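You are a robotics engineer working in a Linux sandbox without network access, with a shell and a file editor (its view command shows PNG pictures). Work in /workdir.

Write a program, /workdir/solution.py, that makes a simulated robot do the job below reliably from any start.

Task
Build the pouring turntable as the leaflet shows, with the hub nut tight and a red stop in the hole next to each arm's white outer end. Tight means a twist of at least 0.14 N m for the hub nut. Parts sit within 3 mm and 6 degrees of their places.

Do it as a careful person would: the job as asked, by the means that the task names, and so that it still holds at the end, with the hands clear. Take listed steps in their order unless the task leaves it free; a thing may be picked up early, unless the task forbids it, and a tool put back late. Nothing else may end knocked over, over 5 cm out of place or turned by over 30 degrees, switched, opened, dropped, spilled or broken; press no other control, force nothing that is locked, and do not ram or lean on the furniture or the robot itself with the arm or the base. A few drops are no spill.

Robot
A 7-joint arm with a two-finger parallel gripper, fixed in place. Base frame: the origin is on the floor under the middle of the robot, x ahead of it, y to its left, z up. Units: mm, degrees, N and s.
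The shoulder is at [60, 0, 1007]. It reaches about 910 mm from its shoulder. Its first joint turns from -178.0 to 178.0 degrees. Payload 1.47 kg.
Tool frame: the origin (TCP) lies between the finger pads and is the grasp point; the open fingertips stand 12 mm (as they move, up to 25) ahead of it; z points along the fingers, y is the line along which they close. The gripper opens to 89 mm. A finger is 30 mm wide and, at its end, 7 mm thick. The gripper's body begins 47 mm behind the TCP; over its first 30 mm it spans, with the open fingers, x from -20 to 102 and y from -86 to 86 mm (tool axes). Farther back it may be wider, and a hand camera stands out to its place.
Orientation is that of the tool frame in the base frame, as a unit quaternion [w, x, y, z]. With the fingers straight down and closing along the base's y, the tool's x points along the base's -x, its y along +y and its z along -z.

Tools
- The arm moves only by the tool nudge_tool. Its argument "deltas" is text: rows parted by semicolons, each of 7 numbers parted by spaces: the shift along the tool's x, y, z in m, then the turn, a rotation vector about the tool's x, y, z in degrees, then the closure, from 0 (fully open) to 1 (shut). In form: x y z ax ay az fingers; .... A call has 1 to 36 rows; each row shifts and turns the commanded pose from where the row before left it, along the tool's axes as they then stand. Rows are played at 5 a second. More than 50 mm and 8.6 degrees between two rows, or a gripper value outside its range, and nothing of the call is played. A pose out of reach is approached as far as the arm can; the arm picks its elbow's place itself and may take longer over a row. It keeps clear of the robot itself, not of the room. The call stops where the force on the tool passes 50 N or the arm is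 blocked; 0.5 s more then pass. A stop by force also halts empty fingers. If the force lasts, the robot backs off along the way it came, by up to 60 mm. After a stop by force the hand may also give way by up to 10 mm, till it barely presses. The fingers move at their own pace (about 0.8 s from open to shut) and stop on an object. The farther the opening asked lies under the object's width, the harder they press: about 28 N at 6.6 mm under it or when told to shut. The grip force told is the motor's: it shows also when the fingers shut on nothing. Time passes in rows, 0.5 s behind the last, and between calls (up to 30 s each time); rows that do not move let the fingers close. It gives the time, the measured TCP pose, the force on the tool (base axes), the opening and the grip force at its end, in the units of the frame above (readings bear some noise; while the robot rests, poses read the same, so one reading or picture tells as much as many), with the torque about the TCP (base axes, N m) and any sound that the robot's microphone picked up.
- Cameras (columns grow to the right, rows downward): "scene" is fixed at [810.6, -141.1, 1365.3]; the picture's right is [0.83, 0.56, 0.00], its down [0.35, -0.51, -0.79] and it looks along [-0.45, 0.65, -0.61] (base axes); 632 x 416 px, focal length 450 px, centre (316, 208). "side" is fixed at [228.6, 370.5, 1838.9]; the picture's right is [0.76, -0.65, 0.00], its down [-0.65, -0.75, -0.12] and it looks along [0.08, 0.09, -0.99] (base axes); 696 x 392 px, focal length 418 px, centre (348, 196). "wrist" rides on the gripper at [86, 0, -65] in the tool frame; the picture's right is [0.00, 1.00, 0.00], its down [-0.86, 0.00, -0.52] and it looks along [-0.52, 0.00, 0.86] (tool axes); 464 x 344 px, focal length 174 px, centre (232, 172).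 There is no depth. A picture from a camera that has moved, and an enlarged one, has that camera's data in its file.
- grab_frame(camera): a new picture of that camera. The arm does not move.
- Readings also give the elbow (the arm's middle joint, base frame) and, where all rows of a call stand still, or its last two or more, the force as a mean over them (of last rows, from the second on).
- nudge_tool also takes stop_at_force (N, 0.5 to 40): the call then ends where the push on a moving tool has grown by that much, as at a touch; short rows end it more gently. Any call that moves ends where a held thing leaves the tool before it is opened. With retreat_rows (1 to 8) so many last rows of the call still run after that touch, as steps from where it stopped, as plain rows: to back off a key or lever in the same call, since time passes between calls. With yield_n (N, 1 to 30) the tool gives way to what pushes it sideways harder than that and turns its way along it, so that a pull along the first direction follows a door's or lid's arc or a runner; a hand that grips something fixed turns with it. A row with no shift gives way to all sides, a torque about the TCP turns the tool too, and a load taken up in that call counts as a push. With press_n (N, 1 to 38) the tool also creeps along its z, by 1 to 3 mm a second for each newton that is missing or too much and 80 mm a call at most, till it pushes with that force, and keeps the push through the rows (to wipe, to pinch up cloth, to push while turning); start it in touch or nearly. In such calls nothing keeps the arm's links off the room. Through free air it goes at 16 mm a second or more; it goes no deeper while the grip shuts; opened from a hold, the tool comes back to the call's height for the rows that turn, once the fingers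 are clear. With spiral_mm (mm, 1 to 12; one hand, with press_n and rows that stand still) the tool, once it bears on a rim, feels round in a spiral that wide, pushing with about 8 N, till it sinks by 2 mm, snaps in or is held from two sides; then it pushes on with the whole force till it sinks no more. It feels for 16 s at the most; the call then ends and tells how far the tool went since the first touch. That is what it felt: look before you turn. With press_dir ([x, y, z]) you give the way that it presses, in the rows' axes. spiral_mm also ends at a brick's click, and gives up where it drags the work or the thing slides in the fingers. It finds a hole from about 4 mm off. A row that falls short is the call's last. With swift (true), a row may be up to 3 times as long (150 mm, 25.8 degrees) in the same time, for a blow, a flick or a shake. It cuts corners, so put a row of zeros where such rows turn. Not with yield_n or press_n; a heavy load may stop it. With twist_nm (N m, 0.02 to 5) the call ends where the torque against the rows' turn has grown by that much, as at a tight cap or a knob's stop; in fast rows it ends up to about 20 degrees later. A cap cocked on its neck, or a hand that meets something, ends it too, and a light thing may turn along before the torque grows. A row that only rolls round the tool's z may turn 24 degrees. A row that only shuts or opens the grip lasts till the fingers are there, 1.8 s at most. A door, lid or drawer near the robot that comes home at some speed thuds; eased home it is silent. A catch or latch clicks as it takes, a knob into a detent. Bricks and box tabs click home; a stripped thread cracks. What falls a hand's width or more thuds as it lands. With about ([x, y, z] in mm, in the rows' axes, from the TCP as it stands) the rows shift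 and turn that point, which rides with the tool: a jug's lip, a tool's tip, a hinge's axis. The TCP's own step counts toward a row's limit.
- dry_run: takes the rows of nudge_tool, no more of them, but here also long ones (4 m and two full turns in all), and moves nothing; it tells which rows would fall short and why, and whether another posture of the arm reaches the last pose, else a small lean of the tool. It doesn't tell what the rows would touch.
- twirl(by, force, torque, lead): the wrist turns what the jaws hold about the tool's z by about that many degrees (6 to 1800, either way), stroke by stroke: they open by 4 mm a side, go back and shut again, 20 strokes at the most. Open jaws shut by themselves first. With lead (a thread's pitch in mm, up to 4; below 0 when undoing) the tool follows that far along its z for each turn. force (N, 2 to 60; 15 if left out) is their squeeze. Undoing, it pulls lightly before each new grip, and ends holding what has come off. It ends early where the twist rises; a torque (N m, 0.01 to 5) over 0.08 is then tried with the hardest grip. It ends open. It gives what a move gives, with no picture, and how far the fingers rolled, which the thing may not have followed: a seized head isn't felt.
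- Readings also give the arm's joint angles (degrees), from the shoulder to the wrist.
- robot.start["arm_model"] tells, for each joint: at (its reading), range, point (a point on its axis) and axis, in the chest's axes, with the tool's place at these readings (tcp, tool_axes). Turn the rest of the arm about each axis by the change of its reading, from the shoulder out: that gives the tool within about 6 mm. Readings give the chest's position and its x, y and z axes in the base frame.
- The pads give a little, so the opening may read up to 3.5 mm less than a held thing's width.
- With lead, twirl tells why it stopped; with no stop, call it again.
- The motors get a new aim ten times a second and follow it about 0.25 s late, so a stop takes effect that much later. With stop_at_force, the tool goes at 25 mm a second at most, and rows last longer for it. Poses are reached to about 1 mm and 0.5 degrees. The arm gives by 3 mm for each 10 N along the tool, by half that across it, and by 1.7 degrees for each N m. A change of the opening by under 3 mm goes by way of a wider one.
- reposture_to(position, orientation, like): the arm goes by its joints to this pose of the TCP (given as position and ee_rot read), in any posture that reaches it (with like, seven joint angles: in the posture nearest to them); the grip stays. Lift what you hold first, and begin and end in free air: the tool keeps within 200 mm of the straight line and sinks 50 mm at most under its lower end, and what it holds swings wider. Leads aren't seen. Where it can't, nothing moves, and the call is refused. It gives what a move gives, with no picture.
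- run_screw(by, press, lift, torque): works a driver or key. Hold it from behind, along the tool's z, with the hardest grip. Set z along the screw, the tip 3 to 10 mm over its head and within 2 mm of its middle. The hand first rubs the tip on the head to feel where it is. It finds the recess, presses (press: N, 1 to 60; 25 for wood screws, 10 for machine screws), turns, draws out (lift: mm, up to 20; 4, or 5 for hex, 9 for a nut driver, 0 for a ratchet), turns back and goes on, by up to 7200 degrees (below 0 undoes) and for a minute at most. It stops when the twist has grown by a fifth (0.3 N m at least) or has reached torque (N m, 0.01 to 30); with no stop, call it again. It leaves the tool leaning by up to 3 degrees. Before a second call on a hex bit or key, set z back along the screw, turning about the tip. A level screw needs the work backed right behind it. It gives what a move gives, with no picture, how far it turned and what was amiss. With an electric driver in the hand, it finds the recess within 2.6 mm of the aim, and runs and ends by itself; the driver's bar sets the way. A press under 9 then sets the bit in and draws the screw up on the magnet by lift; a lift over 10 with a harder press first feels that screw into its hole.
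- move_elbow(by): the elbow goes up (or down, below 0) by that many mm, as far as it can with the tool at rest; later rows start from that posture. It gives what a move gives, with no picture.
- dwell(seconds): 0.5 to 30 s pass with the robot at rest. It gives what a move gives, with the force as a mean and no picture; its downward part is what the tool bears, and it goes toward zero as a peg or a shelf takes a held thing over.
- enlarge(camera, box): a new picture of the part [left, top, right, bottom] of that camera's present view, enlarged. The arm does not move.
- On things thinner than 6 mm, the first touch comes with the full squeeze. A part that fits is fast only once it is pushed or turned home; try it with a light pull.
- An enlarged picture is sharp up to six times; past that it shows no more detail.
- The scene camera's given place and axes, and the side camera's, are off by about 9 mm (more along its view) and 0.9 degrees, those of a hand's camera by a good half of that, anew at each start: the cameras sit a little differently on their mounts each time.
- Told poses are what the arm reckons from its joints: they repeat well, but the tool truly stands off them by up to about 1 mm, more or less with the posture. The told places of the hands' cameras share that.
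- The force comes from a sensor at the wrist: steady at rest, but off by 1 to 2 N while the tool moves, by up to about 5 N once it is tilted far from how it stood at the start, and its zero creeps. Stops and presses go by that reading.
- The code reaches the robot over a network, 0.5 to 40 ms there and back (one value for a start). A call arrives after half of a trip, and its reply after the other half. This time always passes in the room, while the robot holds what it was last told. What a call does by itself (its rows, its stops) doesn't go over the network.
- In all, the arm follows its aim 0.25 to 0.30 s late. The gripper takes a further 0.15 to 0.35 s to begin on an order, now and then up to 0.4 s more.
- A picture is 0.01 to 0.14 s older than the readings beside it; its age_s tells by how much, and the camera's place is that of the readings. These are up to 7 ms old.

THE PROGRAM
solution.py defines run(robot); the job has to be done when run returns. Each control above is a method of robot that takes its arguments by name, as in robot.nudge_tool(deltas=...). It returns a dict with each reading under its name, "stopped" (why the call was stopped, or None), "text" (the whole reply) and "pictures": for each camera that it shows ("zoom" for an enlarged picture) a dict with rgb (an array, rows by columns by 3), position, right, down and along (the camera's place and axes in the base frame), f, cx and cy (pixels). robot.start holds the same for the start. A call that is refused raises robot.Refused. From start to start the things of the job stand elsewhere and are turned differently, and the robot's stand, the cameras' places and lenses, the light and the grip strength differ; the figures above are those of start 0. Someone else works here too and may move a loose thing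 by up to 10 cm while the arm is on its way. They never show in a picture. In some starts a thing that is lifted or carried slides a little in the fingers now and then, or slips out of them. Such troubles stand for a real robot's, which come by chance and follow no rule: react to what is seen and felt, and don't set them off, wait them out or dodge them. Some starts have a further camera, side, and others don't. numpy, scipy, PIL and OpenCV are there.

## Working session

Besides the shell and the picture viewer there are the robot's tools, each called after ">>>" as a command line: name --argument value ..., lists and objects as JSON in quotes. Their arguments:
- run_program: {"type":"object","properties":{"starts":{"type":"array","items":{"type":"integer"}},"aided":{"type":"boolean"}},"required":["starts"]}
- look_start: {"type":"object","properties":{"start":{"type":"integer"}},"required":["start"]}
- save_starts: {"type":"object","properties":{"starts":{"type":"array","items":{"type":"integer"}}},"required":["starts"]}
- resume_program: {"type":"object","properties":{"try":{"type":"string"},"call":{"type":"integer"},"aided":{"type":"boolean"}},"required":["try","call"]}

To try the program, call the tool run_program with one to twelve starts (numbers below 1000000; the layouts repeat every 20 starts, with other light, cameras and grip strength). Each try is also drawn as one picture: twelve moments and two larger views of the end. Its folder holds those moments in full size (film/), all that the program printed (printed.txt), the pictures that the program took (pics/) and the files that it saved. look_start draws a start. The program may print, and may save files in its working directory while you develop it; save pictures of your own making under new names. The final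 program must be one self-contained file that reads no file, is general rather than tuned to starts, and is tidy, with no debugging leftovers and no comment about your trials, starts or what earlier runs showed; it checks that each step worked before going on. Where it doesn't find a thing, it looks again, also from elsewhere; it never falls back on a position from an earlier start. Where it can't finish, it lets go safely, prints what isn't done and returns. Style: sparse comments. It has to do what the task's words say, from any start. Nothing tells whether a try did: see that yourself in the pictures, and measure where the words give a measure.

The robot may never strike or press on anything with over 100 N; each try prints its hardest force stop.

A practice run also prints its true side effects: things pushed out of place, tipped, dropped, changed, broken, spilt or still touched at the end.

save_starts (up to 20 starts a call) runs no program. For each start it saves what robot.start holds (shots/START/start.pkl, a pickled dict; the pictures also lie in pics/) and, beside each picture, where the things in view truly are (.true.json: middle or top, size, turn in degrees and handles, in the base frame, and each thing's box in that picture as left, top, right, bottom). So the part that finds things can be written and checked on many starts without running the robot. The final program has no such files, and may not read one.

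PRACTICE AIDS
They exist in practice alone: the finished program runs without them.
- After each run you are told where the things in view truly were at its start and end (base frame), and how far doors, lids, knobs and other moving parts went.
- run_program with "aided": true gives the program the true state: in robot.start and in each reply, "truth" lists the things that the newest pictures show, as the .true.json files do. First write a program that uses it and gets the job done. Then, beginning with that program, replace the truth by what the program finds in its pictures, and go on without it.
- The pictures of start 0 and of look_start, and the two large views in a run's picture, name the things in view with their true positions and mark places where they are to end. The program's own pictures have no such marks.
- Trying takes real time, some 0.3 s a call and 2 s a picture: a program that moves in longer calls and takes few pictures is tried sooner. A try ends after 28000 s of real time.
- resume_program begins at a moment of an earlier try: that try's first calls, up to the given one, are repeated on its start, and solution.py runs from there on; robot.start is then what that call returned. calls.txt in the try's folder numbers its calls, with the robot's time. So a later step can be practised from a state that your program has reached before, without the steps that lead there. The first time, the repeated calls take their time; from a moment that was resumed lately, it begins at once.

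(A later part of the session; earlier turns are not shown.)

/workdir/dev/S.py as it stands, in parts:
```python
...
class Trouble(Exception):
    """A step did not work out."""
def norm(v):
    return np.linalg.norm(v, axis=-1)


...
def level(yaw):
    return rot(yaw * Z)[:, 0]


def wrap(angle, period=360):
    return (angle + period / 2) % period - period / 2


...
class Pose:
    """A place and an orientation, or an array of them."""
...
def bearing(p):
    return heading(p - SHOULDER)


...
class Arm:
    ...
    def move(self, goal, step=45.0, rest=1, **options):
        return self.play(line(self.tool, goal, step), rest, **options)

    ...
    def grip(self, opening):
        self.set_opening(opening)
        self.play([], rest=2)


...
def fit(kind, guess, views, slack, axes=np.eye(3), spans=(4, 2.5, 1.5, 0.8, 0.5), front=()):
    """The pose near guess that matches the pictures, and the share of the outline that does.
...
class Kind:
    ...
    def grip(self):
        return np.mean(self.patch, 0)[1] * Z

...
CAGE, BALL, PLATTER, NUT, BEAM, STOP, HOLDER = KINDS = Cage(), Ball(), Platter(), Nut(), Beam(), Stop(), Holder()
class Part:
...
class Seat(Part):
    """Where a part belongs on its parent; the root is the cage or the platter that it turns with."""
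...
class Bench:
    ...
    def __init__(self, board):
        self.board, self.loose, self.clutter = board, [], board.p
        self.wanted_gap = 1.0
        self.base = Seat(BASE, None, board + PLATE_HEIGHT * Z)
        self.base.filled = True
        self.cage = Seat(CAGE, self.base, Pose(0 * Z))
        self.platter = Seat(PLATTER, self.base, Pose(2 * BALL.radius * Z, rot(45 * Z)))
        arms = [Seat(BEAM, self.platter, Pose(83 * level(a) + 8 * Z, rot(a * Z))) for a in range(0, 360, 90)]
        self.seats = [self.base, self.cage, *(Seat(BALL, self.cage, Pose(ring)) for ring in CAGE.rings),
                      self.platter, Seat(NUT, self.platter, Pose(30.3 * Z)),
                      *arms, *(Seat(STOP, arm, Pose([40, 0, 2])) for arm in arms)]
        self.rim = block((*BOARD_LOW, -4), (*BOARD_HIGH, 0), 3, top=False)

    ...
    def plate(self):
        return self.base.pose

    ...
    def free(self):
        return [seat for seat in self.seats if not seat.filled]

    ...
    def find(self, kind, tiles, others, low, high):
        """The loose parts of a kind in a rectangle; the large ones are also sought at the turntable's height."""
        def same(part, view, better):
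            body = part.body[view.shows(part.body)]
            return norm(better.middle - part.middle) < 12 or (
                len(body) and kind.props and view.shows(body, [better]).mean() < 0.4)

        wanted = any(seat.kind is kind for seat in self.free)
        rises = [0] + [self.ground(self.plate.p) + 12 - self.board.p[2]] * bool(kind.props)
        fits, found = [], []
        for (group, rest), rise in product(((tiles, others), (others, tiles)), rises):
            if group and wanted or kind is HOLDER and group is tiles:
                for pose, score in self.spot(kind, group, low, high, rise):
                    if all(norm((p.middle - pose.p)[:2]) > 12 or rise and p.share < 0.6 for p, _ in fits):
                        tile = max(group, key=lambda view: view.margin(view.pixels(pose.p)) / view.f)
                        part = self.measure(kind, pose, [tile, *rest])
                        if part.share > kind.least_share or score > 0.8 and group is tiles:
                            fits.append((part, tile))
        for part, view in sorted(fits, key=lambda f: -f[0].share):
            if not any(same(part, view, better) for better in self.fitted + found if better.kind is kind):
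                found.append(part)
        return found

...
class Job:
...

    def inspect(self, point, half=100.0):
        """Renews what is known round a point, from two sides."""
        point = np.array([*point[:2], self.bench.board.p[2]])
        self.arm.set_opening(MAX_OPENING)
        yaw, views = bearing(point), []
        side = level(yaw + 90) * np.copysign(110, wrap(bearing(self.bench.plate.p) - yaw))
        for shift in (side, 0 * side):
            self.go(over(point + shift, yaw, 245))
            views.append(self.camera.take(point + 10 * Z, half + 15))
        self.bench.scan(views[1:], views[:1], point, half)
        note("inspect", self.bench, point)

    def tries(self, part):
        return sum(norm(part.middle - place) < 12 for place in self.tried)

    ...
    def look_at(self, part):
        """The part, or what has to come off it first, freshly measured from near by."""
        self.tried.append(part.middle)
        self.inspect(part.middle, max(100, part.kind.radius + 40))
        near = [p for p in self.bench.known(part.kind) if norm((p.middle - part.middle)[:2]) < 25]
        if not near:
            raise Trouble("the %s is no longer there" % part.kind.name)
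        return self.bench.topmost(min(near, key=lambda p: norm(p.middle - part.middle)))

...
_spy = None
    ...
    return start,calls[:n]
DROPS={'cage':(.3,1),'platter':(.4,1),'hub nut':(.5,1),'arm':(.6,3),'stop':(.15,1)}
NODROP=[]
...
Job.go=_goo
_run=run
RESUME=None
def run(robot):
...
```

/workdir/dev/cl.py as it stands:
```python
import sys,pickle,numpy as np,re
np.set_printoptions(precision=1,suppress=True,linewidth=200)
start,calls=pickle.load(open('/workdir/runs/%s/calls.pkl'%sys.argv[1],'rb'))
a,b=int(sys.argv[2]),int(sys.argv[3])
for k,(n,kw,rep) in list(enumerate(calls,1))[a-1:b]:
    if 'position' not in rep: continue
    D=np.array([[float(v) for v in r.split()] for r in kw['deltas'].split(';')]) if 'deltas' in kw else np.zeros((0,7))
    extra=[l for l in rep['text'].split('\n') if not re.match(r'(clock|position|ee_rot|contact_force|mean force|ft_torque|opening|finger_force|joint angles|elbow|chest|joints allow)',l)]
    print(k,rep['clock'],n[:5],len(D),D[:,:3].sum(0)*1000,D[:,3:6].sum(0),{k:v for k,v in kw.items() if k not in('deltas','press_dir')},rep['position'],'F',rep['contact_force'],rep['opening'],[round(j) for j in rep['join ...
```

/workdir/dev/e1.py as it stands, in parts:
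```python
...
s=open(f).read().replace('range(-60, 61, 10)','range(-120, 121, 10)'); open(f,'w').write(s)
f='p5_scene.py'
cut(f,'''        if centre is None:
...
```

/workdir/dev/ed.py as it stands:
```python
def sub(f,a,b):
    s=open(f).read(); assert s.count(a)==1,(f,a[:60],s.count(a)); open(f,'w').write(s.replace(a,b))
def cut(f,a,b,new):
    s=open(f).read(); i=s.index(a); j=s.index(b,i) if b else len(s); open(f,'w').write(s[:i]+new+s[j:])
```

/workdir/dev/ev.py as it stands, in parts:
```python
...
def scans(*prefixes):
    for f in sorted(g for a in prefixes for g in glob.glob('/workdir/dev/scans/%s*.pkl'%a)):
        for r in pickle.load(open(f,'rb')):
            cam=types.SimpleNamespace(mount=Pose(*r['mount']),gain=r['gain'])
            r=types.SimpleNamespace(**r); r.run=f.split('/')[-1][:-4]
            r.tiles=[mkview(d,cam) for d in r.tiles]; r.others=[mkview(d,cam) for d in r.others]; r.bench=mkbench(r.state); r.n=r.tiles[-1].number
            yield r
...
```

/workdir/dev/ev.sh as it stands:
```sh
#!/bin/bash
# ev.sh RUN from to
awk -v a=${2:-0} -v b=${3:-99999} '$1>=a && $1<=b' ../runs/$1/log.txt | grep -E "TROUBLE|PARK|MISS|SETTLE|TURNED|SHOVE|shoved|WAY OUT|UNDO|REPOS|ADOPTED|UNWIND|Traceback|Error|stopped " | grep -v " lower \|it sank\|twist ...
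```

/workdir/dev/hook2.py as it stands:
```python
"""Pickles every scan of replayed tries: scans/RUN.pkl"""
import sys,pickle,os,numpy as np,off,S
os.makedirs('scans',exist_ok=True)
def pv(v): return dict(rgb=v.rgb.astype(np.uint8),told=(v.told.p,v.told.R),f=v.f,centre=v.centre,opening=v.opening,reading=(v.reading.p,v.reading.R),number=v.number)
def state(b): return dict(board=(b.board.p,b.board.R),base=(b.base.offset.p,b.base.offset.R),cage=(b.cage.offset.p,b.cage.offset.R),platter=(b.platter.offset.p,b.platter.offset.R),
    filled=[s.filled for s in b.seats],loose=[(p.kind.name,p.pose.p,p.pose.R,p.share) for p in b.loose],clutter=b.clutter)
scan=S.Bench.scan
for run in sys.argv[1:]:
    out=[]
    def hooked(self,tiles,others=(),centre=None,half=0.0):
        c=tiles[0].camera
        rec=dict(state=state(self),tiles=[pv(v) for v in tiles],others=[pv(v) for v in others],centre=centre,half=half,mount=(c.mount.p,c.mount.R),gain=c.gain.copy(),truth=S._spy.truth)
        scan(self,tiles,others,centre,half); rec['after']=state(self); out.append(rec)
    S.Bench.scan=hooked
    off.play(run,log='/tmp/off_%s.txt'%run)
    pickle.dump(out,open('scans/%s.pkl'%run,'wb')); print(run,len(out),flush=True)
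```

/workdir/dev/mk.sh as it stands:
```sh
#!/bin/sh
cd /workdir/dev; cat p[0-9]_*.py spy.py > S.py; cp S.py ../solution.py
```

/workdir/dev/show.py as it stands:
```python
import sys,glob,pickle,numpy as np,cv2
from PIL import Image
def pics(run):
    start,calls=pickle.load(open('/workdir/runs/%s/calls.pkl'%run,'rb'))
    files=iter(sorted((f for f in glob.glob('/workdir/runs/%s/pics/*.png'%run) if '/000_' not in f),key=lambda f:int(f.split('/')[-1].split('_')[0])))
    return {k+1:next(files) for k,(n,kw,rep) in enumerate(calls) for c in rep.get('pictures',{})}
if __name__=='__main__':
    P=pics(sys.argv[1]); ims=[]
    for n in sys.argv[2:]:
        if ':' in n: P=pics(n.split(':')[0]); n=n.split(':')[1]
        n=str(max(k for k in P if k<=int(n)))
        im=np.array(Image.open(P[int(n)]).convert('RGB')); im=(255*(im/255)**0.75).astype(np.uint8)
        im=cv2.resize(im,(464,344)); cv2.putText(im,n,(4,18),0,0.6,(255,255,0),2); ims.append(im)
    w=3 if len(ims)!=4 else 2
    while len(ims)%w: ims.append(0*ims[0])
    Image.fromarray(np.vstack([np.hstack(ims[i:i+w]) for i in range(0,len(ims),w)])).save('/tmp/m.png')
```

```bash
cd /workdir/dev; python - <<'E'
from ed import *
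f='p5_scene.py'
sub(f,'''        for part, view in sorted(fits, key=lambda f: -f[0].share):
''','''        if kind is NUT and self.free[:1] == [self.nut]:
            on_spindle = Part(NUT, *fit(NUT, self.nut.goal, [*tiles, *others], (2, 2, 4, 8, 8, 1)))
            fits += [(on_spindle, tiles[0])] * (on_spindle.share > 0.6)
        for part, view in sorted(fits, key=lambda f: -f[0].share):
''')
sub(f,'''        arms = [Seat(BEAM, self.platter, Pose(83''','''        self.nut = Seat(NUT, self.platter, Pose(30.3 * Z))
        arms = [Seat(BEAM, self.platter, Pose(83''')
sub(f,'''                      self.platter, Seat(NUT, self.platter, Pose(30.3 * Z)),
                      *arms, *(Seat''','''                      self.platter, self.nut, *arms, *(Seat''')
f='p6_job.py'
sub(f,'''    def inspect(self, point, half=100.0):
        """Renews what is known round a point, from two sides."""
''','''    def inspect(self, point, half=100.0, aside=110):
        """Renews what is known round a point, from above and from one side."""
''')
sub(f,'''        side = level(yaw + 90) * np.copysign(110, wrap(bearing(self.bench.plate.p) - yaw))
''','''        side = aside * level(yaw + np.copysign(90, wrap(bearing(self.bench.plate.p) - yaw)))
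''')
sub(f,'''        self.tried.append(part.middle)
        self.inspect(part.middle, max(100, part.kind.radius + 40))
''','''        self.tried.append(part.middle)
        self.inspect(part.middle, max(100, part.kind.radius + 40), 110 if self.tries(part) % 2 else -110)
''')
f='spy.py'
sub(f,'''_run=run
''','''LATE={}
_lower=Job.lower
def _low(s,kind,tool):
    p,most=LATE.get(kind.name,(0,0)); n='late '+kind.name
    if len(_spy.calls)>=len(_spy.past) and _spy.rng.random()<p and _spy.drops.get(n,0)<most:
        _spy.drops[n]=_spy.drops.get(n,0)+1
        off=_spy.rng.choice([0,0,2,6])*level(_spy.rng.uniform(0,360))
        s.arm.move(s.arm.tool+off); s.arm.grip(kind.width+14); s.arm.opening=0.0
        raise Trouble('INJECTED at the hover, %.0f mm off'%norm(off))
    return _lower(s,kind,tool)
Job.lower=_low
_run=run
''')
E
cat p[0-9]_*.py spy.py > S.py; cat > t19.py <<'E'
from ev import *
out=[]
for r in scans('014','015','016_start2','024'):
    b=r.bench
    if b.free[:1]==[b.nut]:
        pose,sh=fit(NUT,b.nut.goal,[*r.tiles,*r.others],(2,2,4,8,8,1)); out.append(round(sh,2))
print(sorted(out)[-20:],len(out))
E
python t19.py; cat /tmp/hook024.log | grep ^024
```

```text
[0.22, 0.24, 0.24, 0.26, 0.27, 0.27, 0.27, 0.27, 0.27, 0.28, 0.28, 0.28, 0.3, 0.34, 0.34, 0.44, 0.45, 0.46, 0.47, 0.47] 84
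024_start25 40
```

```bash
cd /workdir/dev; pkill -f hook2.py; sed -i 's/on_spindle.share > 0.6)/on_spindle.share > 0.65)/' p5_scene.py; python - <<'E'
from ed import *
sub('spy.py',"DROPS={'cage':(.3,1),'platter':(.4,1),'hub nut':(.5,1),'arm':(.6,3),'stop':(.15,1)}","DROPS={}")
sub('spy.py',"LATE={}","LATE={'cage':(.5,1),'platter':(.4,1),'hub nut':(1,1),'arm':(.4,2),'stop':(.2,1)}")
E
./mk.sh; cp S.py S025.py
```

```text
(no output)
```

>>> run_program --starts '[25,29,31,35,23,34,38,20]' --aided true

```text
start 25: the program ran to its end; ended at 1252 s after 685 calls; force stops 0; side effects: none; picture: runs/025_start25/film.png
truly, at the start (base frame, mm): ball cage middle [644.0, 373.0, 749.0], turned 34.0 degrees; steel ball middle [568.0, 268.0, 750.0], turned 85.0 degrees; steel ball middle [298.0, 383.0, 750.0], turned -131.0 degrees; steel ball middle [532.0, 554.0, 750.0], turned -45.0 degrees; steel ball middle [380.0, 269.0, 739.0], turned 84.0 degrees; steel ball middle [237.0, 547.0, 750.0], turned -132.0 degrees; steel ball middle [563.0, 391.0, 750.0], turned -124.0 degrees; turntable platter middle [213.0, 819.0, 756.0], turned -36.0 degrees; turntable arm middle [-21.0, 740.0, 748.0], turned 33.0 degrees; canvas stop middle [213.0, 617.0, 758.0], turned -43.0 degrees; turntable arm middle [59.0, 712.0, 748.0], turned 45.0 degrees; canvas stop middle [170.0, 511.0, 758.0], turned 163.0 degrees; turntable arm middle [82.0, 652.0, 748.0], turned -154.0 degrees; canvas stop middle [254.0, 509.0, 758.0], turned -114.0 degrees; turntable arm middle [141.0, 630.0, 748.0], turned 45.0 degrees; canvas stop middle [243.0, 412.0, 747.0], turned -17.0 degrees
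truly, at the end (base frame, mm): ball cage middle [353.0, 592.0, 769.0], turned 168.0 degrees; steel ball middle [399.0, 643.0, 770.0], turned -116.0 degrees; steel ball middle [333.0, 657.0, 770.0], turned -110.0 degrees; steel ball middle [420.0, 578.0, 770.0], turned -40.0 degrees; steel ball middle [308.0, 542.0, 770.0], turned -113.0 degrees; steel ball middle [287.0, 607.0, 770.0], turned 10.0 degrees; steel ball middle [374.0, 528.0, 770.0], turned -67.0 degrees; turntable platter middle [353.0, 593.0, 795.0], turned 167.0 degrees; turntable arm middle [434.0, 575.0, 795.0], turned -12.0 degrees; canvas stop middle [328.0, 472.0, 807.0], turned 139.0 degrees; turntable arm middle [372.0, 674.0, 795.0], turned 78.0 degrees; canvas stop middle [380.0, 713.0, 807.0], turned -145.0 degrees; turntable arm middle [273.0, 611.0, 795.0], turned 168.0 degrees; canvas stop middle [233.0, 619.0, 807.0], turned -5.0 degrees; turntable arm middle [336.0, 512.0, 795.0], turned -101.0 degrees; canvas stop middle [474.0, 567.0, 807.0], turned -23.0 degrees

start 29: the program ran to its end; ended at 1181 s after 637 calls; force stops 0; side effects: none; picture: runs/025_start29/film.png
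truly, at the start (base frame, mm): ball cage middle [605.0, 272.0, 749.0], turned -45.0 degrees; steel ball middle [533.0, 93.0, 750.0], turned -21.0 degrees; steel ball middle [281.0, 235.0, 739.0], turned -14.0 degrees; steel ball middle [440.0, 267.0, 750.0], turned 108.0 degrees; steel ball middle [559.0, 156.0, 750.0], turned 6.0 degrees; steel ball middle [389.0, 132.0, 739.0], turned -15.0 degrees; steel ball middle [560.0, 431.0, 750.0], turned 166.0 degrees; turntable platter middle [233.0, 636.0, 756.0], turned -45.0 degrees; turntable arm middle [20.0, 604.0, 748.0], turned 77.0 degrees; canvas stop middle [278.0, 516.0, 758.0], turned 142.0 degrees; turntable arm middle [94.0, 535.0, 748.0], turned 45.0 degrees; canvas stop middle [247.0, 385.0, 758.0], turned 28.0 degrees; turntable arm middle [110.0, 470.0, 748.0], turned -129.0 degrees; canvas stop middle [297.0, 337.0, 749.0], turned -97.0 degrees; turntable arm middle [176.0, 453.0, 748.0], turned 45.0 degrees; canvas stop middle [337.0, 293.0, 758.0], turned 120.0 degrees
truly, at the end (base frame, mm): ball cage middle [388.0, 414.0, 769.0], turned 18.0 degrees; steel ball middle [453.0, 435.0, 770.0], turned 4.0 degrees; steel ball middle [324.0, 392.0, 770.0], turned 10.0 degrees; steel ball middle [439.0, 368.0, 770.0], turned 127.0 degrees; steel ball middle [375.0, 347.0, 770.0], turned 75.0 degrees; steel ball middle [338.0, 458.0, 770.0], turned -109.0 degrees; steel ball middle [402.0, 481.0, 770.0], turned 174.0 degrees; turntable platter middle [388.0, 414.0, 795.0], turned -30.0 degrees; turntable arm middle [459.0, 372.0, 795.0], turned -31.0 degrees; canvas stop middle [493.0, 351.0, 807.0], turned 92.0 degrees; turntable arm middle [429.0, 486.0, 795.0], turned 61.0 degrees; canvas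 stop middle [448.0, 521.0, 807.0], turned 90.0 degrees; turntable arm middle [346.0, 343.0, 795.0], turned -120.0 degrees; canvas stop middle [281.0, 475.0, 807.0], turned -111.0 degrees; turntable arm middle [316.0, 456.0, 795.0], turned 150.0 degrees; canvas stop middle [326.0, 308.0, 807.0], turned 117.0 degrees

start 31: the program ran to its end; ended at 890 s after 599 calls; force stops 0; side effects: none; picture: runs/025_start31/film.png
truly, at the start (base frame, mm): ball cage middle [566.0, 356.0, 749.0], turned 62.0 degrees; steel ball middle [399.0, 186.0, 750.0], turned -178.0 degrees; steel ball middle [488.0, 120.0, 750.0], turned -167.0 degrees; steel ball middle [271.0, 252.0, 739.0], turned 50.0 degrees; steel ball middle [503.0, 228.0, 750.0], turned -132.0 degrees; steel ball middle [472.0, 467.0, 750.0], turned 36.0 degrees; steel ball middle [521.0, 187.0, 750.0], turned 91.0 degrees; turntable platter middle [168.0, 740.0, 756.0], turned 139.0 degrees; turntable arm middle [-84.0, 647.0, 748.0], turned 111.0 degrees; canvas stop middle [57.0, 451.0, 747.0], turned -22.0 degrees; turntable arm middle [23.0, 606.0, 748.0], turned 45.0 degrees; canvas stop middle [156.0, 510.0, 749.0], turned -58.0 degrees; turntable arm middle [64.0, 565.0, 748.0], turned 45.0 degrees; canvas stop middle [211.0, 419.0, 758.0], turned -152.0 degrees; turntable arm middle [105.0, 524.0, 748.0], turned 45.0 degrees; canvas stop middle [187.0, 314.0, 747.0], turned 4.0 degrees
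truly, at the end (base frame, mm): ball cage middle [318.0, 488.0, 769.0], turned 98.0 degrees; steel ball middle [327.0, 421.0, 770.0], turned -145.0 degrees; steel ball middle [308.0, 555.0, 770.0], turned -115.0 degrees; steel ball middle [254.0, 513.0, 770.0], turned 75.0 degrees; steel ball middle [370.0, 529.0, 770.0], turned -102.0 degrees; steel ball middle [381.0, 463.0, 770.0], turned -1.0 degrees; steel ball middle [264.0, 446.0, 770.0], turned 132.0 degrees; turntable platter middle [326.0, 499.0, 832.0], turned 95.0 degrees; turntable arm middle [-84.0, 647.0, 748.0], turned 111.0 degrees; canvas stop middle [57.0, 451.0, 747.0], turned -22.0 degrees; turntable arm middle [23.0, 606.0, 748.0], turned 45.0 degrees; canvas stop middle [156.0, 510.0, 749.0], turned -58.0 degrees; turntable arm middle [64.0, 565.0, 748.0], turned 45.0 degrees; canvas stop middle [211.0, 419.0, 758.0], turned -152.0 degrees; turntable arm middle [105.0, 524.0, 748.0], turned 45.0 degrees; canvas stop middle [187.0, 314.0, 747.0], turned 4.0 degrees
Not done: no loose platter was found. Still to be fitted: platter, hub nut, arm, arm, arm, arm, stop, stop, stop, stop.

start 35: the program ran to its end; ended at 1301 s after 713 calls; force stops 0; side effects: none; picture: runs/025_start35/film.png
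truly, at the start (base frame, mm): ball cage middle [712.0, 313.0, 749.0], turned 119.0 degrees; steel ball middle [558.0, 93.0, 739.0], turned 141.0 degrees; steel ball middle [634.0, 225.0, 750.0], turned -142.0 degrees; steel ball middle [639.0, 485.0, 750.0], turned -64.0 degrees; steel ball middle [530.0, 359.0, 750.0], turned 109.0 degrees; steel ball middle [547.0, 167.0, 750.0], turned -168.0 degrees; steel ball middle [499.0, 158.0, 739.0], turned -4.0 degrees; turntable platter middle [254.0, 757.0, 756.0], turned -41.0 degrees; turntable arm middle [55.0, 716.0, 747.0], turned -51.0 degrees; canvas stop middle [237.0, 419.0, 747.0], turned -160.0 degrees; turntable arm middle [119.0, 599.0, 748.0], turned 27.0 degrees; canvas stop middle [318.0, 465.0, 758.0], turned 77.0 degrees; turntable arm middle [206.0, 565.0, 748.0], turned 45.0 degrees; canvas stop middle [372.0, 397.0, 758.0], turned -94.0 degrees; turntable arm middle [210.0, 506.0, 748.0], turned 45.0 degrees; canvas stop middle [364.0, 346.0, 754.0], turned -1.0 degrees
truly, at the end (base frame, mm): ball cage middle [460.0, 488.0, 769.0], turned 120.0 degrees; steel ball middle [425.0, 546.0, 770.0], turned 162.0 degrees; steel ball middle [392.0, 488.0, 770.0], turned -107.0 degrees; steel ball middle [528.0, 489.0, 770.0], turned -26.0 degrees; steel ball middle [494.0, 429.0, 770.0], turned 113.0 degrees; steel ball middle [427.0, 429.0, 770.0], turned -133.0 degrees; steel ball middle [493.0, 546.0, 770.0], turned 1.0 degrees; turntable platter middle [460.0, 489.0, 795.0], turned -1.0 degrees; turntable arm middle [458.0, 406.0, 795.0], turned -91.0 degrees; canvas stop middle [457.0, 366.0, 807.0], turned -150.0 degrees; turntable arm middle [461.0, 571.0, 795.0], turned 89.0 degrees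; canvas stop middle [583.0, 486.0, 807.0], turned 172.0 degrees; turntable arm middle [543.0, 487.0, 795.0], turned -1.0 degrees; canvas stop middle [462.0, 611.0, 807.0], turned -125.0 degrees; turntable arm middle [377.0, 490.0, 795.0], turned 179.0 degrees; canvas stop middle [337.0, 491.0, 807.0], turned 82.0 degrees

start 23: the program ran to its end; ended at 981 s after 531 calls; force stops 0; side effects: none; picture: runs/025_start23/film.png
truly, at the start (base frame, mm): ball cage middle [636.0, 412.0, 749.0], turned 167.0 degrees; steel ball middle [563.0, 551.0, 750.0], turned 50.0 degrees; steel ball middle [648.0, 214.0, 750.0], turned -129.0 degrees; steel ball middle [568.0, 262.0, 750.0], turned -156.0 degrees; steel ball middle [283.0, 485.0, 750.0], turned 111.0 degrees; steel ball middle [595.0, 187.0, 750.0], turned -107.0 degrees; steel ball middle [560.0, 133.0, 750.0], turned -22.0 degrees; turntable platter middle [269.0, 743.0, 756.0], turned -45.0 degrees; turntable arm middle [59.0, 692.0, 748.0], turned -2.0 degrees; canvas stop middle [298.0, 580.0, 758.0], turned 140.0 degrees; turntable arm middle [129.0, 641.0, 748.0], turned 45.0 degrees; canvas stop middle [242.0, 451.0, 758.0], turned 80.0 degrees; turntable arm middle [170.0, 600.0, 748.0], turned 45.0 degrees; canvas stop middle [316.0, 408.0, 760.0], turned -45.0 degrees; turntable arm middle [211.0, 559.0, 748.0], turned 45.0 degrees; canvas stop middle [370.0, 406.0, 758.0], turned 160.0 degrees
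truly, at the end (base frame, mm): ball cage middle [423.0, 523.0, 769.0], turned -177.0 degrees; steel ball middle [460.0, 466.0, 770.0], turned 61.0 degrees; steel ball middle [492.0, 527.0, 770.0], turned -88.0 degrees; steel ball middle [393.0, 462.0, 770.0], turned -129.0 degrees; steel ball middle [454.0, 584.0, 770.0], turned 94.0 degrees; steel ball middle [355.0, 518.0, 770.0], turned -56.0 degrees; steel ball middle [385.0, 579.0, 770.0], turned 25.0 degrees; turntable platter middle [424.0, 523.0, 795.0], turned -95.0 degrees; turntable arm middle [341.0, 531.0, 795.0], turned 175.0 degrees; canvas stop middle [302.0, 534.0, 807.0], turned 136.0 degrees; turntable arm middle [416.0, 441.0, 795.0], turned -95.0 degrees; canvas stop middle [546.0, 512.0, 807.0], turned 80.0 degrees; turntable arm middle [431.0, 606.0, 795.0], turned 85.0 degrees; canvas stop middle [412.0, 401.0, 807.0], turned -54.0 degrees; turntable arm middle [507.0, 516.0, 795.0], turned -5.0 degrees; canvas stop middle [435.0, 647.0, 807.0], turned -129.0 degrees

start 34: the program ran to its end; ended at 728 s after 433 calls; force stops 0; side effects: none; picture: runs/025_start34/film.png
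truly, at the start (base frame, mm): ball cage middle [748.0, 378.0, 749.0], turned 130.0 degrees; steel ball middle [341.0, 640.0, 750.0], turned 155.0 degrees; steel ball middle [633.0, 474.0, 750.0], turned 67.0 degrees; steel ball middle [626.0, 165.0, 750.0], turned 121.0 degrees; steel ball middle [529.0, 222.0, 750.0], turned 118.0 degrees; steel ball middle [671.0, 287.0, 750.0], turned 43.0 degrees; steel ball middle [653.0, 228.0, 750.0], turned 72.0 degrees; turntable platter middle [304.0, 778.0, 756.0], turned -45.0 degrees; turntable arm middle [67.0, 726.0, 748.0], turned -37.0 degrees; canvas stop middle [314.0, 535.0, 758.0], turned 109.0 degrees; turntable arm middle [165.0, 677.0, 748.0], turned 45.0 degrees; canvas stop middle [312.0, 482.0, 760.0], turned -45.0 degrees; turntable arm middle [206.0, 636.0, 748.0], turned 45.0 degrees; canvas stop middle [298.0, 417.0, 747.0], turned 174.0 degrees; turntable arm middle [247.0, 595.0, 748.0], turned 45.0 degrees; canvas stop middle [386.0, 447.0, 758.0], turned -91.0 degrees
truly, at the end (base frame, mm): ball cage middle [585.0, 406.0, 771.0], turned 174.0 degrees; steel ball middle [625.0, 461.0, 771.0], turned -1.0 degrees; steel ball middle [518.0, 412.0, 773.0], turned -126.0 degrees; steel ball middle [557.0, 467.0, 771.0], turned 103.0 degrees; steel ball middle [612.0, 344.0, 773.0], turned 102.0 degrees; steel ball middle [545.0, 350.0, 773.0], turned 58.0 degrees; steel ball middle [653.0, 399.0, 771.0], turned -84.0 degrees; turntable platter middle [585.0, 406.0, 796.0], turned 10.0 degrees; turntable arm middle [67.0, 726.0, 748.0], turned -37.0 degrees; canvas stop middle [314.0, 535.0, 758.0], turned 109.0 degrees; turntable arm middle [165.0, 677.0, 748.0], turned 45.0 degrees; canvas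 stop middle [313.0, 482.0, 760.0], turned -45.0 degrees; turntable arm middle [206.0, 636.0, 748.0], turned 45.0 degrees; canvas stop middle [298.0, 417.0, 747.0], turned 174.0 degrees; turntable arm middle [247.0, 595.0, 748.0], turned 45.0 degrees; canvas stop middle [386.0, 447.0, 758.0], turned -91.0 degrees
Not done: there is no progress. Still to be fitted: hub nut, arm, arm, arm, arm, stop, stop, stop, stop.

start 38: the program ran to its end; ended at 1177 s after 639 calls; force stops 0; side effects: none; picture: runs/025_start38/film.png
truly, at the start (base frame, mm): ball cage middle [584.0, 327.0, 749.0], turned -87.0 degrees; steel ball middle [363.0, 186.0, 750.0], turned -36.0 degrees; steel ball middle [363.0, 250.0, 750.0], turned -12.0 degrees; steel ball middle [411.0, 199.0, 750.0], turned 41.0 degrees; steel ball middle [310.0, 326.0, 750.0], turned 93.0 degrees; steel ball middle [400.0, 101.0, 739.0], turned 110.0 degrees; steel ball middle [568.0, 112.0, 750.0], turned 28.0 degrees; turntable platter middle [266.0, 665.0, 756.0], turned 44.0 degrees; turntable arm middle [30.0, 722.0, 748.0], turned 79.0 degrees; canvas stop middle [186.0, 439.0, 758.0], turned -156.0 degrees; turntable arm middle [59.0, 571.0, 748.0], turned 45.0 degrees; canvas stop middle [194.0, 332.0, 747.0], turned -107.0 degrees; turntable arm middle [100.0, 530.0, 748.0], turned 45.0 degrees; canvas stop middle [286.0, 366.0, 749.0], turned 136.0 degrees; turntable arm middle [141.0, 489.0, 748.0], turned 45.0 degrees; canvas stop middle [284.0, 298.0, 760.0], turned -45.0 degrees
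truly, at the end (base frame, mm): ball cage middle [351.0, 445.0, 769.0], turned -75.0 degrees; steel ball middle [303.0, 398.0, 770.0], turned 25.0 degrees; steel ball middle [286.0, 464.0, 770.0], turned -13.0 degrees; steel ball middle [368.0, 379.0, 770.0], turned 133.0 degrees; steel ball middle [334.0, 511.0, 770.0], turned 95.0 degrees; steel ball middle [400.0, 493.0, 770.0], turned 133.0 degrees; steel ball middle [416.0, 427.0, 770.0], turned 4.0 degrees; turntable platter middle [351.0, 445.0, 795.0], turned -23.0 degrees; turntable arm middle [318.0, 369.0, 795.0], turned -114.0 degrees; canvas stop middle [401.0, 558.0, 807.0], turned -152.0 degrees; turntable arm middle [275.0, 478.0, 795.0], turned 158.0 degrees; canvas stop middle [464.0, 396.0, 807.0], turned -104.0 degrees; turntable arm middle [427.0, 412.0, 795.0], turned -24.0 degrees; canvas stop middle [238.0, 493.0, 807.0], turned 82.0 degrees; turntable arm middle [384.0, 521.0, 795.0], turned 66.0 degrees; canvas stop middle [302.0, 333.0, 807.0], turned -165.0 degrees

start 20: the program ran to its end; ended at 1758 s after 1121 calls; force stops 0; side effects: none; picture: runs/025_start20/film.png
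truly, at the start (base frame, mm): ball cage middle [662.0, 341.0, 749.0], turned 61.0 degrees; steel ball middle [580.0, 197.0, 750.0], turned -174.0 degrees; steel ball middle [493.0, 412.0, 750.0], turned 31.0 degrees; steel ball middle [499.0, 282.0, 750.0], turned 57.0 degrees; steel ball middle [411.0, 280.0, 750.0], turned 170.0 degrees; steel ball middle [554.0, 513.0, 750.0], turned -17.0 degrees; steel ball middle [365.0, 342.0, 750.0], turned 60.0 degrees; turntable platter middle [233.0, 778.0, 756.0], turned -45.0 degrees; turntable arm middle [-34.0, 724.0, 748.0], turned 145.0 degrees; canvas stop middle [179.0, 465.0, 747.0], turned -103.0 degrees; turntable arm middle [94.0, 677.0, 748.0], turned 45.0 degrees; canvas stop middle [262.0, 511.0, 758.0], turned 12.0 degrees; turntable arm middle [113.0, 602.0, 748.0], turned -127.0 degrees; canvas stop middle [281.0, 443.0, 760.0], turned -45.0 degrees; turntable arm middle [176.0, 595.0, 748.0], turned 45.0 degrees; canvas stop middle [357.0, 434.0, 749.0], turned 135.0 degrees
truly, at the end (base frame, mm): ball cage middle [389.0, 559.0, 769.0], turned 79.0 degrees; steel ball middle [325.0, 537.0, 770.0], turned -140.0 degrees; steel ball middle [338.0, 603.0, 770.0], turned 56.0 degrees; steel ball middle [402.0, 625.0, 770.0], turned 61.0 degrees; steel ball middle [441.0, 515.0, 770.0], turned 177.0 degrees; steel ball middle [454.0, 582.0, 770.0], turned -50.0 degrees; steel ball middle [377.0, 493.0, 770.0], turned 75.0 degrees; turntable platter middle [389.0, 559.0, 795.0], turned 0.0 degrees; turntable arm middle [390.0, 476.0, 795.0], turned -90.0 degrees; canvas stop middle [179.0, 465.0, 747.0], turned -103.0 degrees; turntable arm middle [472.0, 560.0, 795.0], turned 1.0 degrees; canvas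 stop middle [262.0, 511.0, 758.0], turned 12.0 degrees; turntable arm middle [306.0, 558.0, 795.0], turned -180.0 degrees; canvas stop middle [281.0, 443.0, 760.0], turned -45.0 degrees; turntable arm middle [387.0, 646.0, 800.0], turned 89.0 degrees; canvas stop middle [357.0, 434.0, 749.0], turned 135.0 degrees
Not done: there is no progress. Still to be fitted: arm, stop, stop, stop, stop.
```

```bash
cd /workdir/dev; for s in 25 29 35 23 38; do echo == $s; ./ev.sh 025_start$s; done
```

```text
== 25
193  288 T INJECTED at the hover, 0 mm off
221  337 PARK [547.  244.6 772. ] 0.00 0.00
275  589 T INJECTED at the hover, 2 mm off
299  630 SHOVE 0
299  630 T there is no grasp on the arm
303  639 SHOVE 0
303  639 T there is no grasp on the arm
320  666 MISS
        x2
388  776 TURNED [-0.3 -0.2  0.2] [0.1 0.  0.1]
394  789 T there is no grasp on the arm
406  820 TURNED [ 0.3 -0.4 -0.7] [ 0.5 -0.1  0.2]
411  830 T there is no grasp on the arm
423  860 TURNED [-0.6 -0.3 -0.4] [ 0.3  0.3 -0.1]
429  872 T there is no grasp on the arm
433  880 SHOVE 0
433  880 T there is no grasp on the arm
488  939 SHOVE 0
488  939 T there is no grasp on the arm
499  950 SHOVE 0
499  950 T there is no grasp on the arm
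516  971 WAY OUT [5.  8.7 0. ]
545 1021 T INJECTED at the hover, 2 mm off
616 1128 PARK [138.2 626.9 773.5] 0.00 90.00
636 1164 T the stop has moved
671 1224 WAY OUT [-5.  0.  0.]
== 29
 40   51 T INJECTED at the hover, 0 mm off
 51   62 ADOPTED cage
205  312 PARK [521.9 274.5 774.7] 0.00 90.00
228  355 T INJECTED at the hover, 2 mm off
239  368 ADOPTED platter
268  423 T INJECTED at the hover, 0 mm off
299  479 PARK [574.1 220.8 773.2] 0.00 0.00
349  716 T the arm has moved
365  739 T INJECTED at the hover, 6 mm off
435  845 T INJECTED at the hover, 0 mm off
484  920 TURNED [0.1 0.1 0.3] [-0.7  0.2 -0.5]
489  931 T there is no grasp on the arm
498  949 WAY OUT [-20.   34.6   0. ]
558 1048 T the stop has moved
562 1055 UNWIND [ 146.4    1.2 -125.1  118.6   36.9   77.6  -95.4] [399.2 276.6 988.4]
564 1058 UNWIND [ 146.7    1.  -120.3  118.4   28.8   68.4  -65.1] [419.5 285.9 975.9]
566 1062 UNWIND [ 146.5    2.4 -117.4  118.5   26.    62.   -46.6] [435.2 299.3 979.6]
568 1065 UNWIND [ 146.     2.7 -114.7  118.5   23.8   57.8  -34.3] [443.8 311.6 982.7]
570 1069 UNWIND [ 145.3    3.7 -112.8  118.7   23.5   55.   -27.2] [448.4 321.  987.3]
572 1072 UNWIND [ 144.4    3.7 -110.9  118.6   23.1   53.2  -23. ] [451.2 327.9 989.4]
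574 1076 UNWIND [ 143.3    4.1 -109.4  118.4   23.2   52.2  -20.2] [453.1 332.8 992.6]
576 1079 UNWIND [ 146.5    3.9 -112.3  118.5   23.2   51.6  -18.8] [453.3 336.2 995.1]
578 1083 UNWIND [ 145.4    3.9 -110.7  118.8   23.    50.7  -17.5] [453.  338.5 993. ]
580 1086 UNWIND [ 144.2    4.3 -109.7  118.6   23.8   50.8  -17.6] [453.3 339.5 995.2]
582 1090 UNWIND [ 142.9    4.4 -108.3  118.5   23.9   50.9  -17.5] [453.2 340.3 995.5]
584 1093 UNWIND [ 146.4    4.  -111.5  118.4   23.1   50.9  -16.4] [453.2 341.  997.2]
590 1100 UNWIND [ 144.9   -7.5 -100.7  125.6   -6.4   44.1   13.3] [415.9 342.  922.2]
592 1104 UNWIND [104.8 -12.5 -60.5 123.1  -6.3  44.7   9.1] [ 431.5  351.7 1006.5]
594 1108 UNWIND [ 86.1 -18.4 -39.3 120.6 -13.5  45.9  11. ] [ 436.2  350.4 1095.4]
596 1111 UNWIND [ 60.6 -15.6 -15.3 119.9  -7.1  45.2   5.1] [ 434.9  353.3 1113.9]
624 1157 WAY OUT [10.  0.  0.]
== 35
 41   51 T INJECTED at the hover, 0 mm off
 54   66 ADOPTED cage
213  302 T INJECTED at the hover, 6 mm off
230  332 T the cage is not where it was
240  353 PARK [572.4 347.7 788.8] 0.00 0.00
271  414 MISS
        x6
301  447 T the platter does not go into its seat
301  447 PARK [298.3 694.8 783.4] 25.44 0.00
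321  487 PARK [654.7 127.5 770.2] 60.00 90.00
376  582 T INJECTED at the hover, 2 mm off
404  635 PARK [324.9 606.8 773.1] 30.00 90.00
428  678 PARK [288.2 618.2 769. ] 60.00 0.00
553 1036 T INJECTED at the hover, 0 mm off
609 1122 T INJECTED at the hover, 6 mm off
679 1238 PARK [596.8 336.9 775. ] 20.00 90.00
== 23
125  173 T the ball has moved
183  266 T INJECTED at the hover, 0 mm off
197  282 ADOPTED platter
219  330 PARK [620.1 170.4 776.1] 40.00 0.00
250  376 T INJECTED at the hover, 2 mm off
278  431 PARK [546.6 389.8 773.1] 30.00 90.00
298  468 PARK [568.2 361.  773.3] 60.00 0.00
421  825 T INJECTED at the hover, 0 mm off
== 38
148  217 T the ball has moved
152  222 T the ball is no longer there
189  287 PARK [492.5 316.  772.3] 0.00 90.00
236  359 T INJECTED at the hover, 0 mm off
272  418 PARK [538.3 255.1 772.2] 0.00 0.00
301  459 T the platter is not where it was
301  459 PARK [538.4 255.1 772.2] 0.59 0.00
492  915 T INJECTED at the hover, 0 mm off
544 1011 TURNED [ 0.2 -0.5  0.3] [-0.6  0.1 -0.2]
549 1022 T there is no grasp on the stop
558 1040 WAY OUT [-9.4  3.4  0. ]
565 1050 MISS
        x2
575 1058 T the arm is not where it was
575 1058 PARK [154.  532.4 773.3] 48.61 90.00
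595 1106 SETTLE [ 0.1  0.  -1.8]
619 1148 MISS
        x2
```

```bash
cd /workdir/dev; for s in 31 34 20; do echo == $s; ./ev.sh 025_start$s | head -40; done
```

```text
== 31
 35   45 T INJECTED at the hover, 2 mm off
 52   67 ADOPTED cage
136  185 T the ball has moved
141  191 T the ball is no longer there
208  291 T INJECTED at the hover, 6 mm off
225  320 T the cage is not where it was
284  405 T no loose platter was found
        x7
== 34
 37   48 T INJECTED at the hover, 0 mm off
 49   61 ADOPTED cage
194  298 T the platter has moved
198  310 T the platter is no longer there
236  376 T INJECTED at the hover, 0 mm off
265  431   stopped nudge_tool stopped in row 4: the held thing left the tool; the commanded pose is 
265  431 T the hub nut did not come up
294  484   stopped nudge_tool stopped in row 4: the held thing left the tool; the commanded pose is 
294  484 T the hub nut did not come up
330  544 T the platter is not where it was
330  544 PARK [458.9 554.4 843.5] 1.13 0.54
374  622 T the platter is not where it was
374  622 PARK [459.  556.5 842.5] 0.89 0.42
414  692 T the platter is not where it was
414  692 PARK [594.5 411.  769.2] 0.88 0.00
415  696   stopped nudge_tool stopped in row 13: the arm was blocked (hand on something outside); th
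415  696 T stopped in row 13: the arm was blocked (hand on something outside); the commanded pose is
415  696 PARK [594.5 411.  769.2] 0.88 0.00
416  699   stopped nudge_tool stopped in row 7: the arm was blocked (hand on something outside); the
416  699 T stopped in row 7: the arm was blocked (hand on something outside); the commanded pose is 
416  699 PARK [594.5 411.  769.2] 0.88 0.00
417  701   stopped nudge_tool stopped in row 7: the arm was blocked (hand on something outside); the
417  701 T stopped in row 7: the arm was blocked (hand on something outside); the commanded pose is 
432  727 T the platter is not where it was
== 20
 38   48 T INJECTED at the hover, 6 mm off
104  128 T no loose cage was found
        x3
215  269 ADOPTED cage
356  472 T INJECTED at the hover, 6 mm off
373  502 T the cage is not where it was
445  646 T INJECTED at the hover, 6 mm off
467  684 T there is no grasp on the hub nut
477  709 PARK [532.1 416.4 774.3] 0.00 0.00
496  743 PARK [503.7 411.1 774.2] 30.00 90.00
516  780 PARK [537.1 395.6 770.8] 60.00 0.00
576 1038 T INJECTED at the hover, 0 mm off
599 1078 SHOVE 0
599 1078 T there is no grasp on the arm
603 1087 SHOVE 0
603 1087 T there is no grasp on the arm
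620 1120 T INJECTED at the hover, 0 mm off
648 1182 PARK [521.2 417.2 770.3] 0.00 0.00
720 1291 SHOVE 0
720 1291 T there is no grasp on the arm
780 1359 SHOVE 0
780 1359 T there is no grasp on the arm
834 1422 SHOVE 0
834 1422 T there is no grasp on the arm
891 1486 SHOVE 0
891 1486 T there is no grasp on the arm
949 1553 SHOVE 0
949 1553 T there is no grasp on the arm
1006 1619 SHOVE 0
1006 1619 T there is no grasp on the arm
1066 1689 SHOVE 0
1066 1689 T there is no grasp on the arm
1120 1753 SHOVE 0
1120 1753 T there is no grasp on the arm
```

```bash
cd /workdir/dev; awk '$1>=232 && $1<=300' ../runs/025_start34/log.txt | cut -c1-170; python cl.py 025_start34 262 266;  python cl.py 025_start34 292 295; python show.py 025_start34 234 260 261 291 300 330
```

```text
233  374 inhand hub nut 0.93 [-0.6 -0.   1.3] [-0.2 -0.1 -0. ] <pic 233>
234  374 track platter 0.91 [-0.1 -0.1  0.1] 0.03 yaw_err 0.2 <pic 234>
236  376 TROUBLE INJECTED at the hover, 0 mm off
243  379 survey hub :95(t3 z79) hub :73(t0 z47) arm:99(e1) arm:99(e1) arm:97(e1) arm:96(e1) stop:91(e1) stop:90(e1) stop:88(e1) stop:84(e1)
246  385 AGAIN 0.86 [-0.1  0.3  0. ] <pic 246>
250  400 track platter 0.90 [-0.   0.2  0.1] -0.03 yaw_err 0.2 <pic 248>
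250  400 audit xxxxxxxxx.........
255  407 inspect hub :87(t0 z77) arm:94(e2) stop:94(e1) stop:87(e1 t5/0) stop:59(e1 t6/0) [460.2 559.7 742.1]
259  418 inspect hub :85(t0 z77) stop:77(e11 t177/0) [460.  559.3 742.1]
259  418 plan hub nut 0.06 43 [ 0.   0.  18.7] 0.00 [621.1   0.4  70.8  -0.8]
261  425 pregrasp hub nut 0.84 [-0.2  0.  -0.3] [ 0.4 -0.8  0. ] <pic 261>
264  430 gripped 28.90 [ 1.1 -0.3  0.2]
265  431   stopped nudge_tool stopped in row 4: the held thing left the tool; the commanded pose is now the measured one
265  431 TROUBLE the hub nut did not come up
272  434 survey hub :93(t3 z78) hub :73(t1 z47) arm:99(e1) arm:99(e1) arm:98(e1) arm:94(e1) stop:91(e1) stop:90(e1) stop:88(e1) stop:86(e1)
274  438 AGAIN 0.68 [-2.5 -0.8  0. ] <pic 274>
279  453 track platter 0.90 [-2.3 -0.8  0. ] -1.19 yaw_err 0.0 <pic 276>
279  453 audit xxxxxxxxx.........
283  460 inspect hub :88(t0 z77) arm:94(e2) stop:93(e1) stop:92(e1) stop:83(e1 t5/0) [457.9 559.  742.1]
288  471 inspect hub :79(t1 z77) stop:97(e1) [457.8 558.2 742.1]
288  471 plan hub nut 0.06 43 [ 0.   0.  18.7] 0.00 [610.5  -0.9  66.1   0.2]
290  478 pregrasp hub nut 0.81 [-0.8 -0.1 -0.2] [-0.1  1.4  0.3] <pic 290>
293  483 gripped 27.90 [-1.4  1.5  0.5]
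294  484   stopped nudge_tool stopped in row 4: the held thing left the tool; the commanded pose is now the measured one
294  484 TROUBLE the hub nut did not come up
262 425.8 nudge 2 [-2.2 -0.8 11.8] [-0.6  1.2 -0.2] {} [459.6, 558.1, 877.2] F [0.3, 0.4, 0.3] 43.1 [48, 51, 12, 56, -10, 73, 3] 
263 428.1 nudge 9 [-0.2 -0.4 29.1] [-0.2  0.1  0.3] {'stop_at_force': 5} [459.3, 559.2, 848.4] F [0.4, 0.5, -0.2] 43.1 [48, 52, 12, 60, -10, 69, 4] 
264 429.5 nudge 2 [0. 0. 0.] [0. 0. 0.] {} [459.7, 558.8, 848.4] F [1.1, -0.3, 0.2] 28.9 [48, 52, 12, 60, -10, 69, 4] 
265 431.2 nudge 4 [  0.1   0.2 -25. ] [0. 0. 0.] {} [459.6, 562.4, 884.6] F [0.6, 0.4, -1.8] 0.0 [48, 50, 12, 58, -10, 72, 4] stopped in row 4: the held thing left the tool; the commanded pose is now the measured one
266 433.6 nudge 9 [ -92.5  -10.1 -234.6] [-1.5 18.4  9.6] {} [368.8, 468.3, 1101.6] F [0.3, 0.3, -0.3] 88.7 [44, 0, 14, 101, -5, 59, 15] 
292 481.4 nudge 9 [-0.6  0.8 30.6] [ 0.2 -0.2 -0. ] {'stop_at_force': 5} [457.4, 556.3, 847.7] F [0.1, 0.6, 0.3] 42.8 [47, 52, 14, 61, -11, 68, 4] 
293 482.8 nudge 2 [0. 0. 0.] [0. 0. 0.] {} [457.1, 556.6, 848.1] F [-1.4, 1.5, 0.5] 27.9 [47, 52, 14, 61, -11, 68, 4] 
294 484.5 nudge 4 [  0.1  -0.2 -25. ] [0. 0. 0.] {} [460.2, 560.0, 886.6] F [0.6, 0.9, 0.0] 0.0 [47, 50, 14, 58, -11, 71, 4] stopped in row 4: the held thing left the tool; the commanded pose is now the measured one
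295 486.9 nudge 9 [ -91.3  -13.8 -232.4] [-2.2 18.4  9.9] {} [368.5, 468.8, 1098.8] F [0.3, 0.0, 0.2] 88.7 [42, 1, 16, 101, -6, 59, 16] 
```

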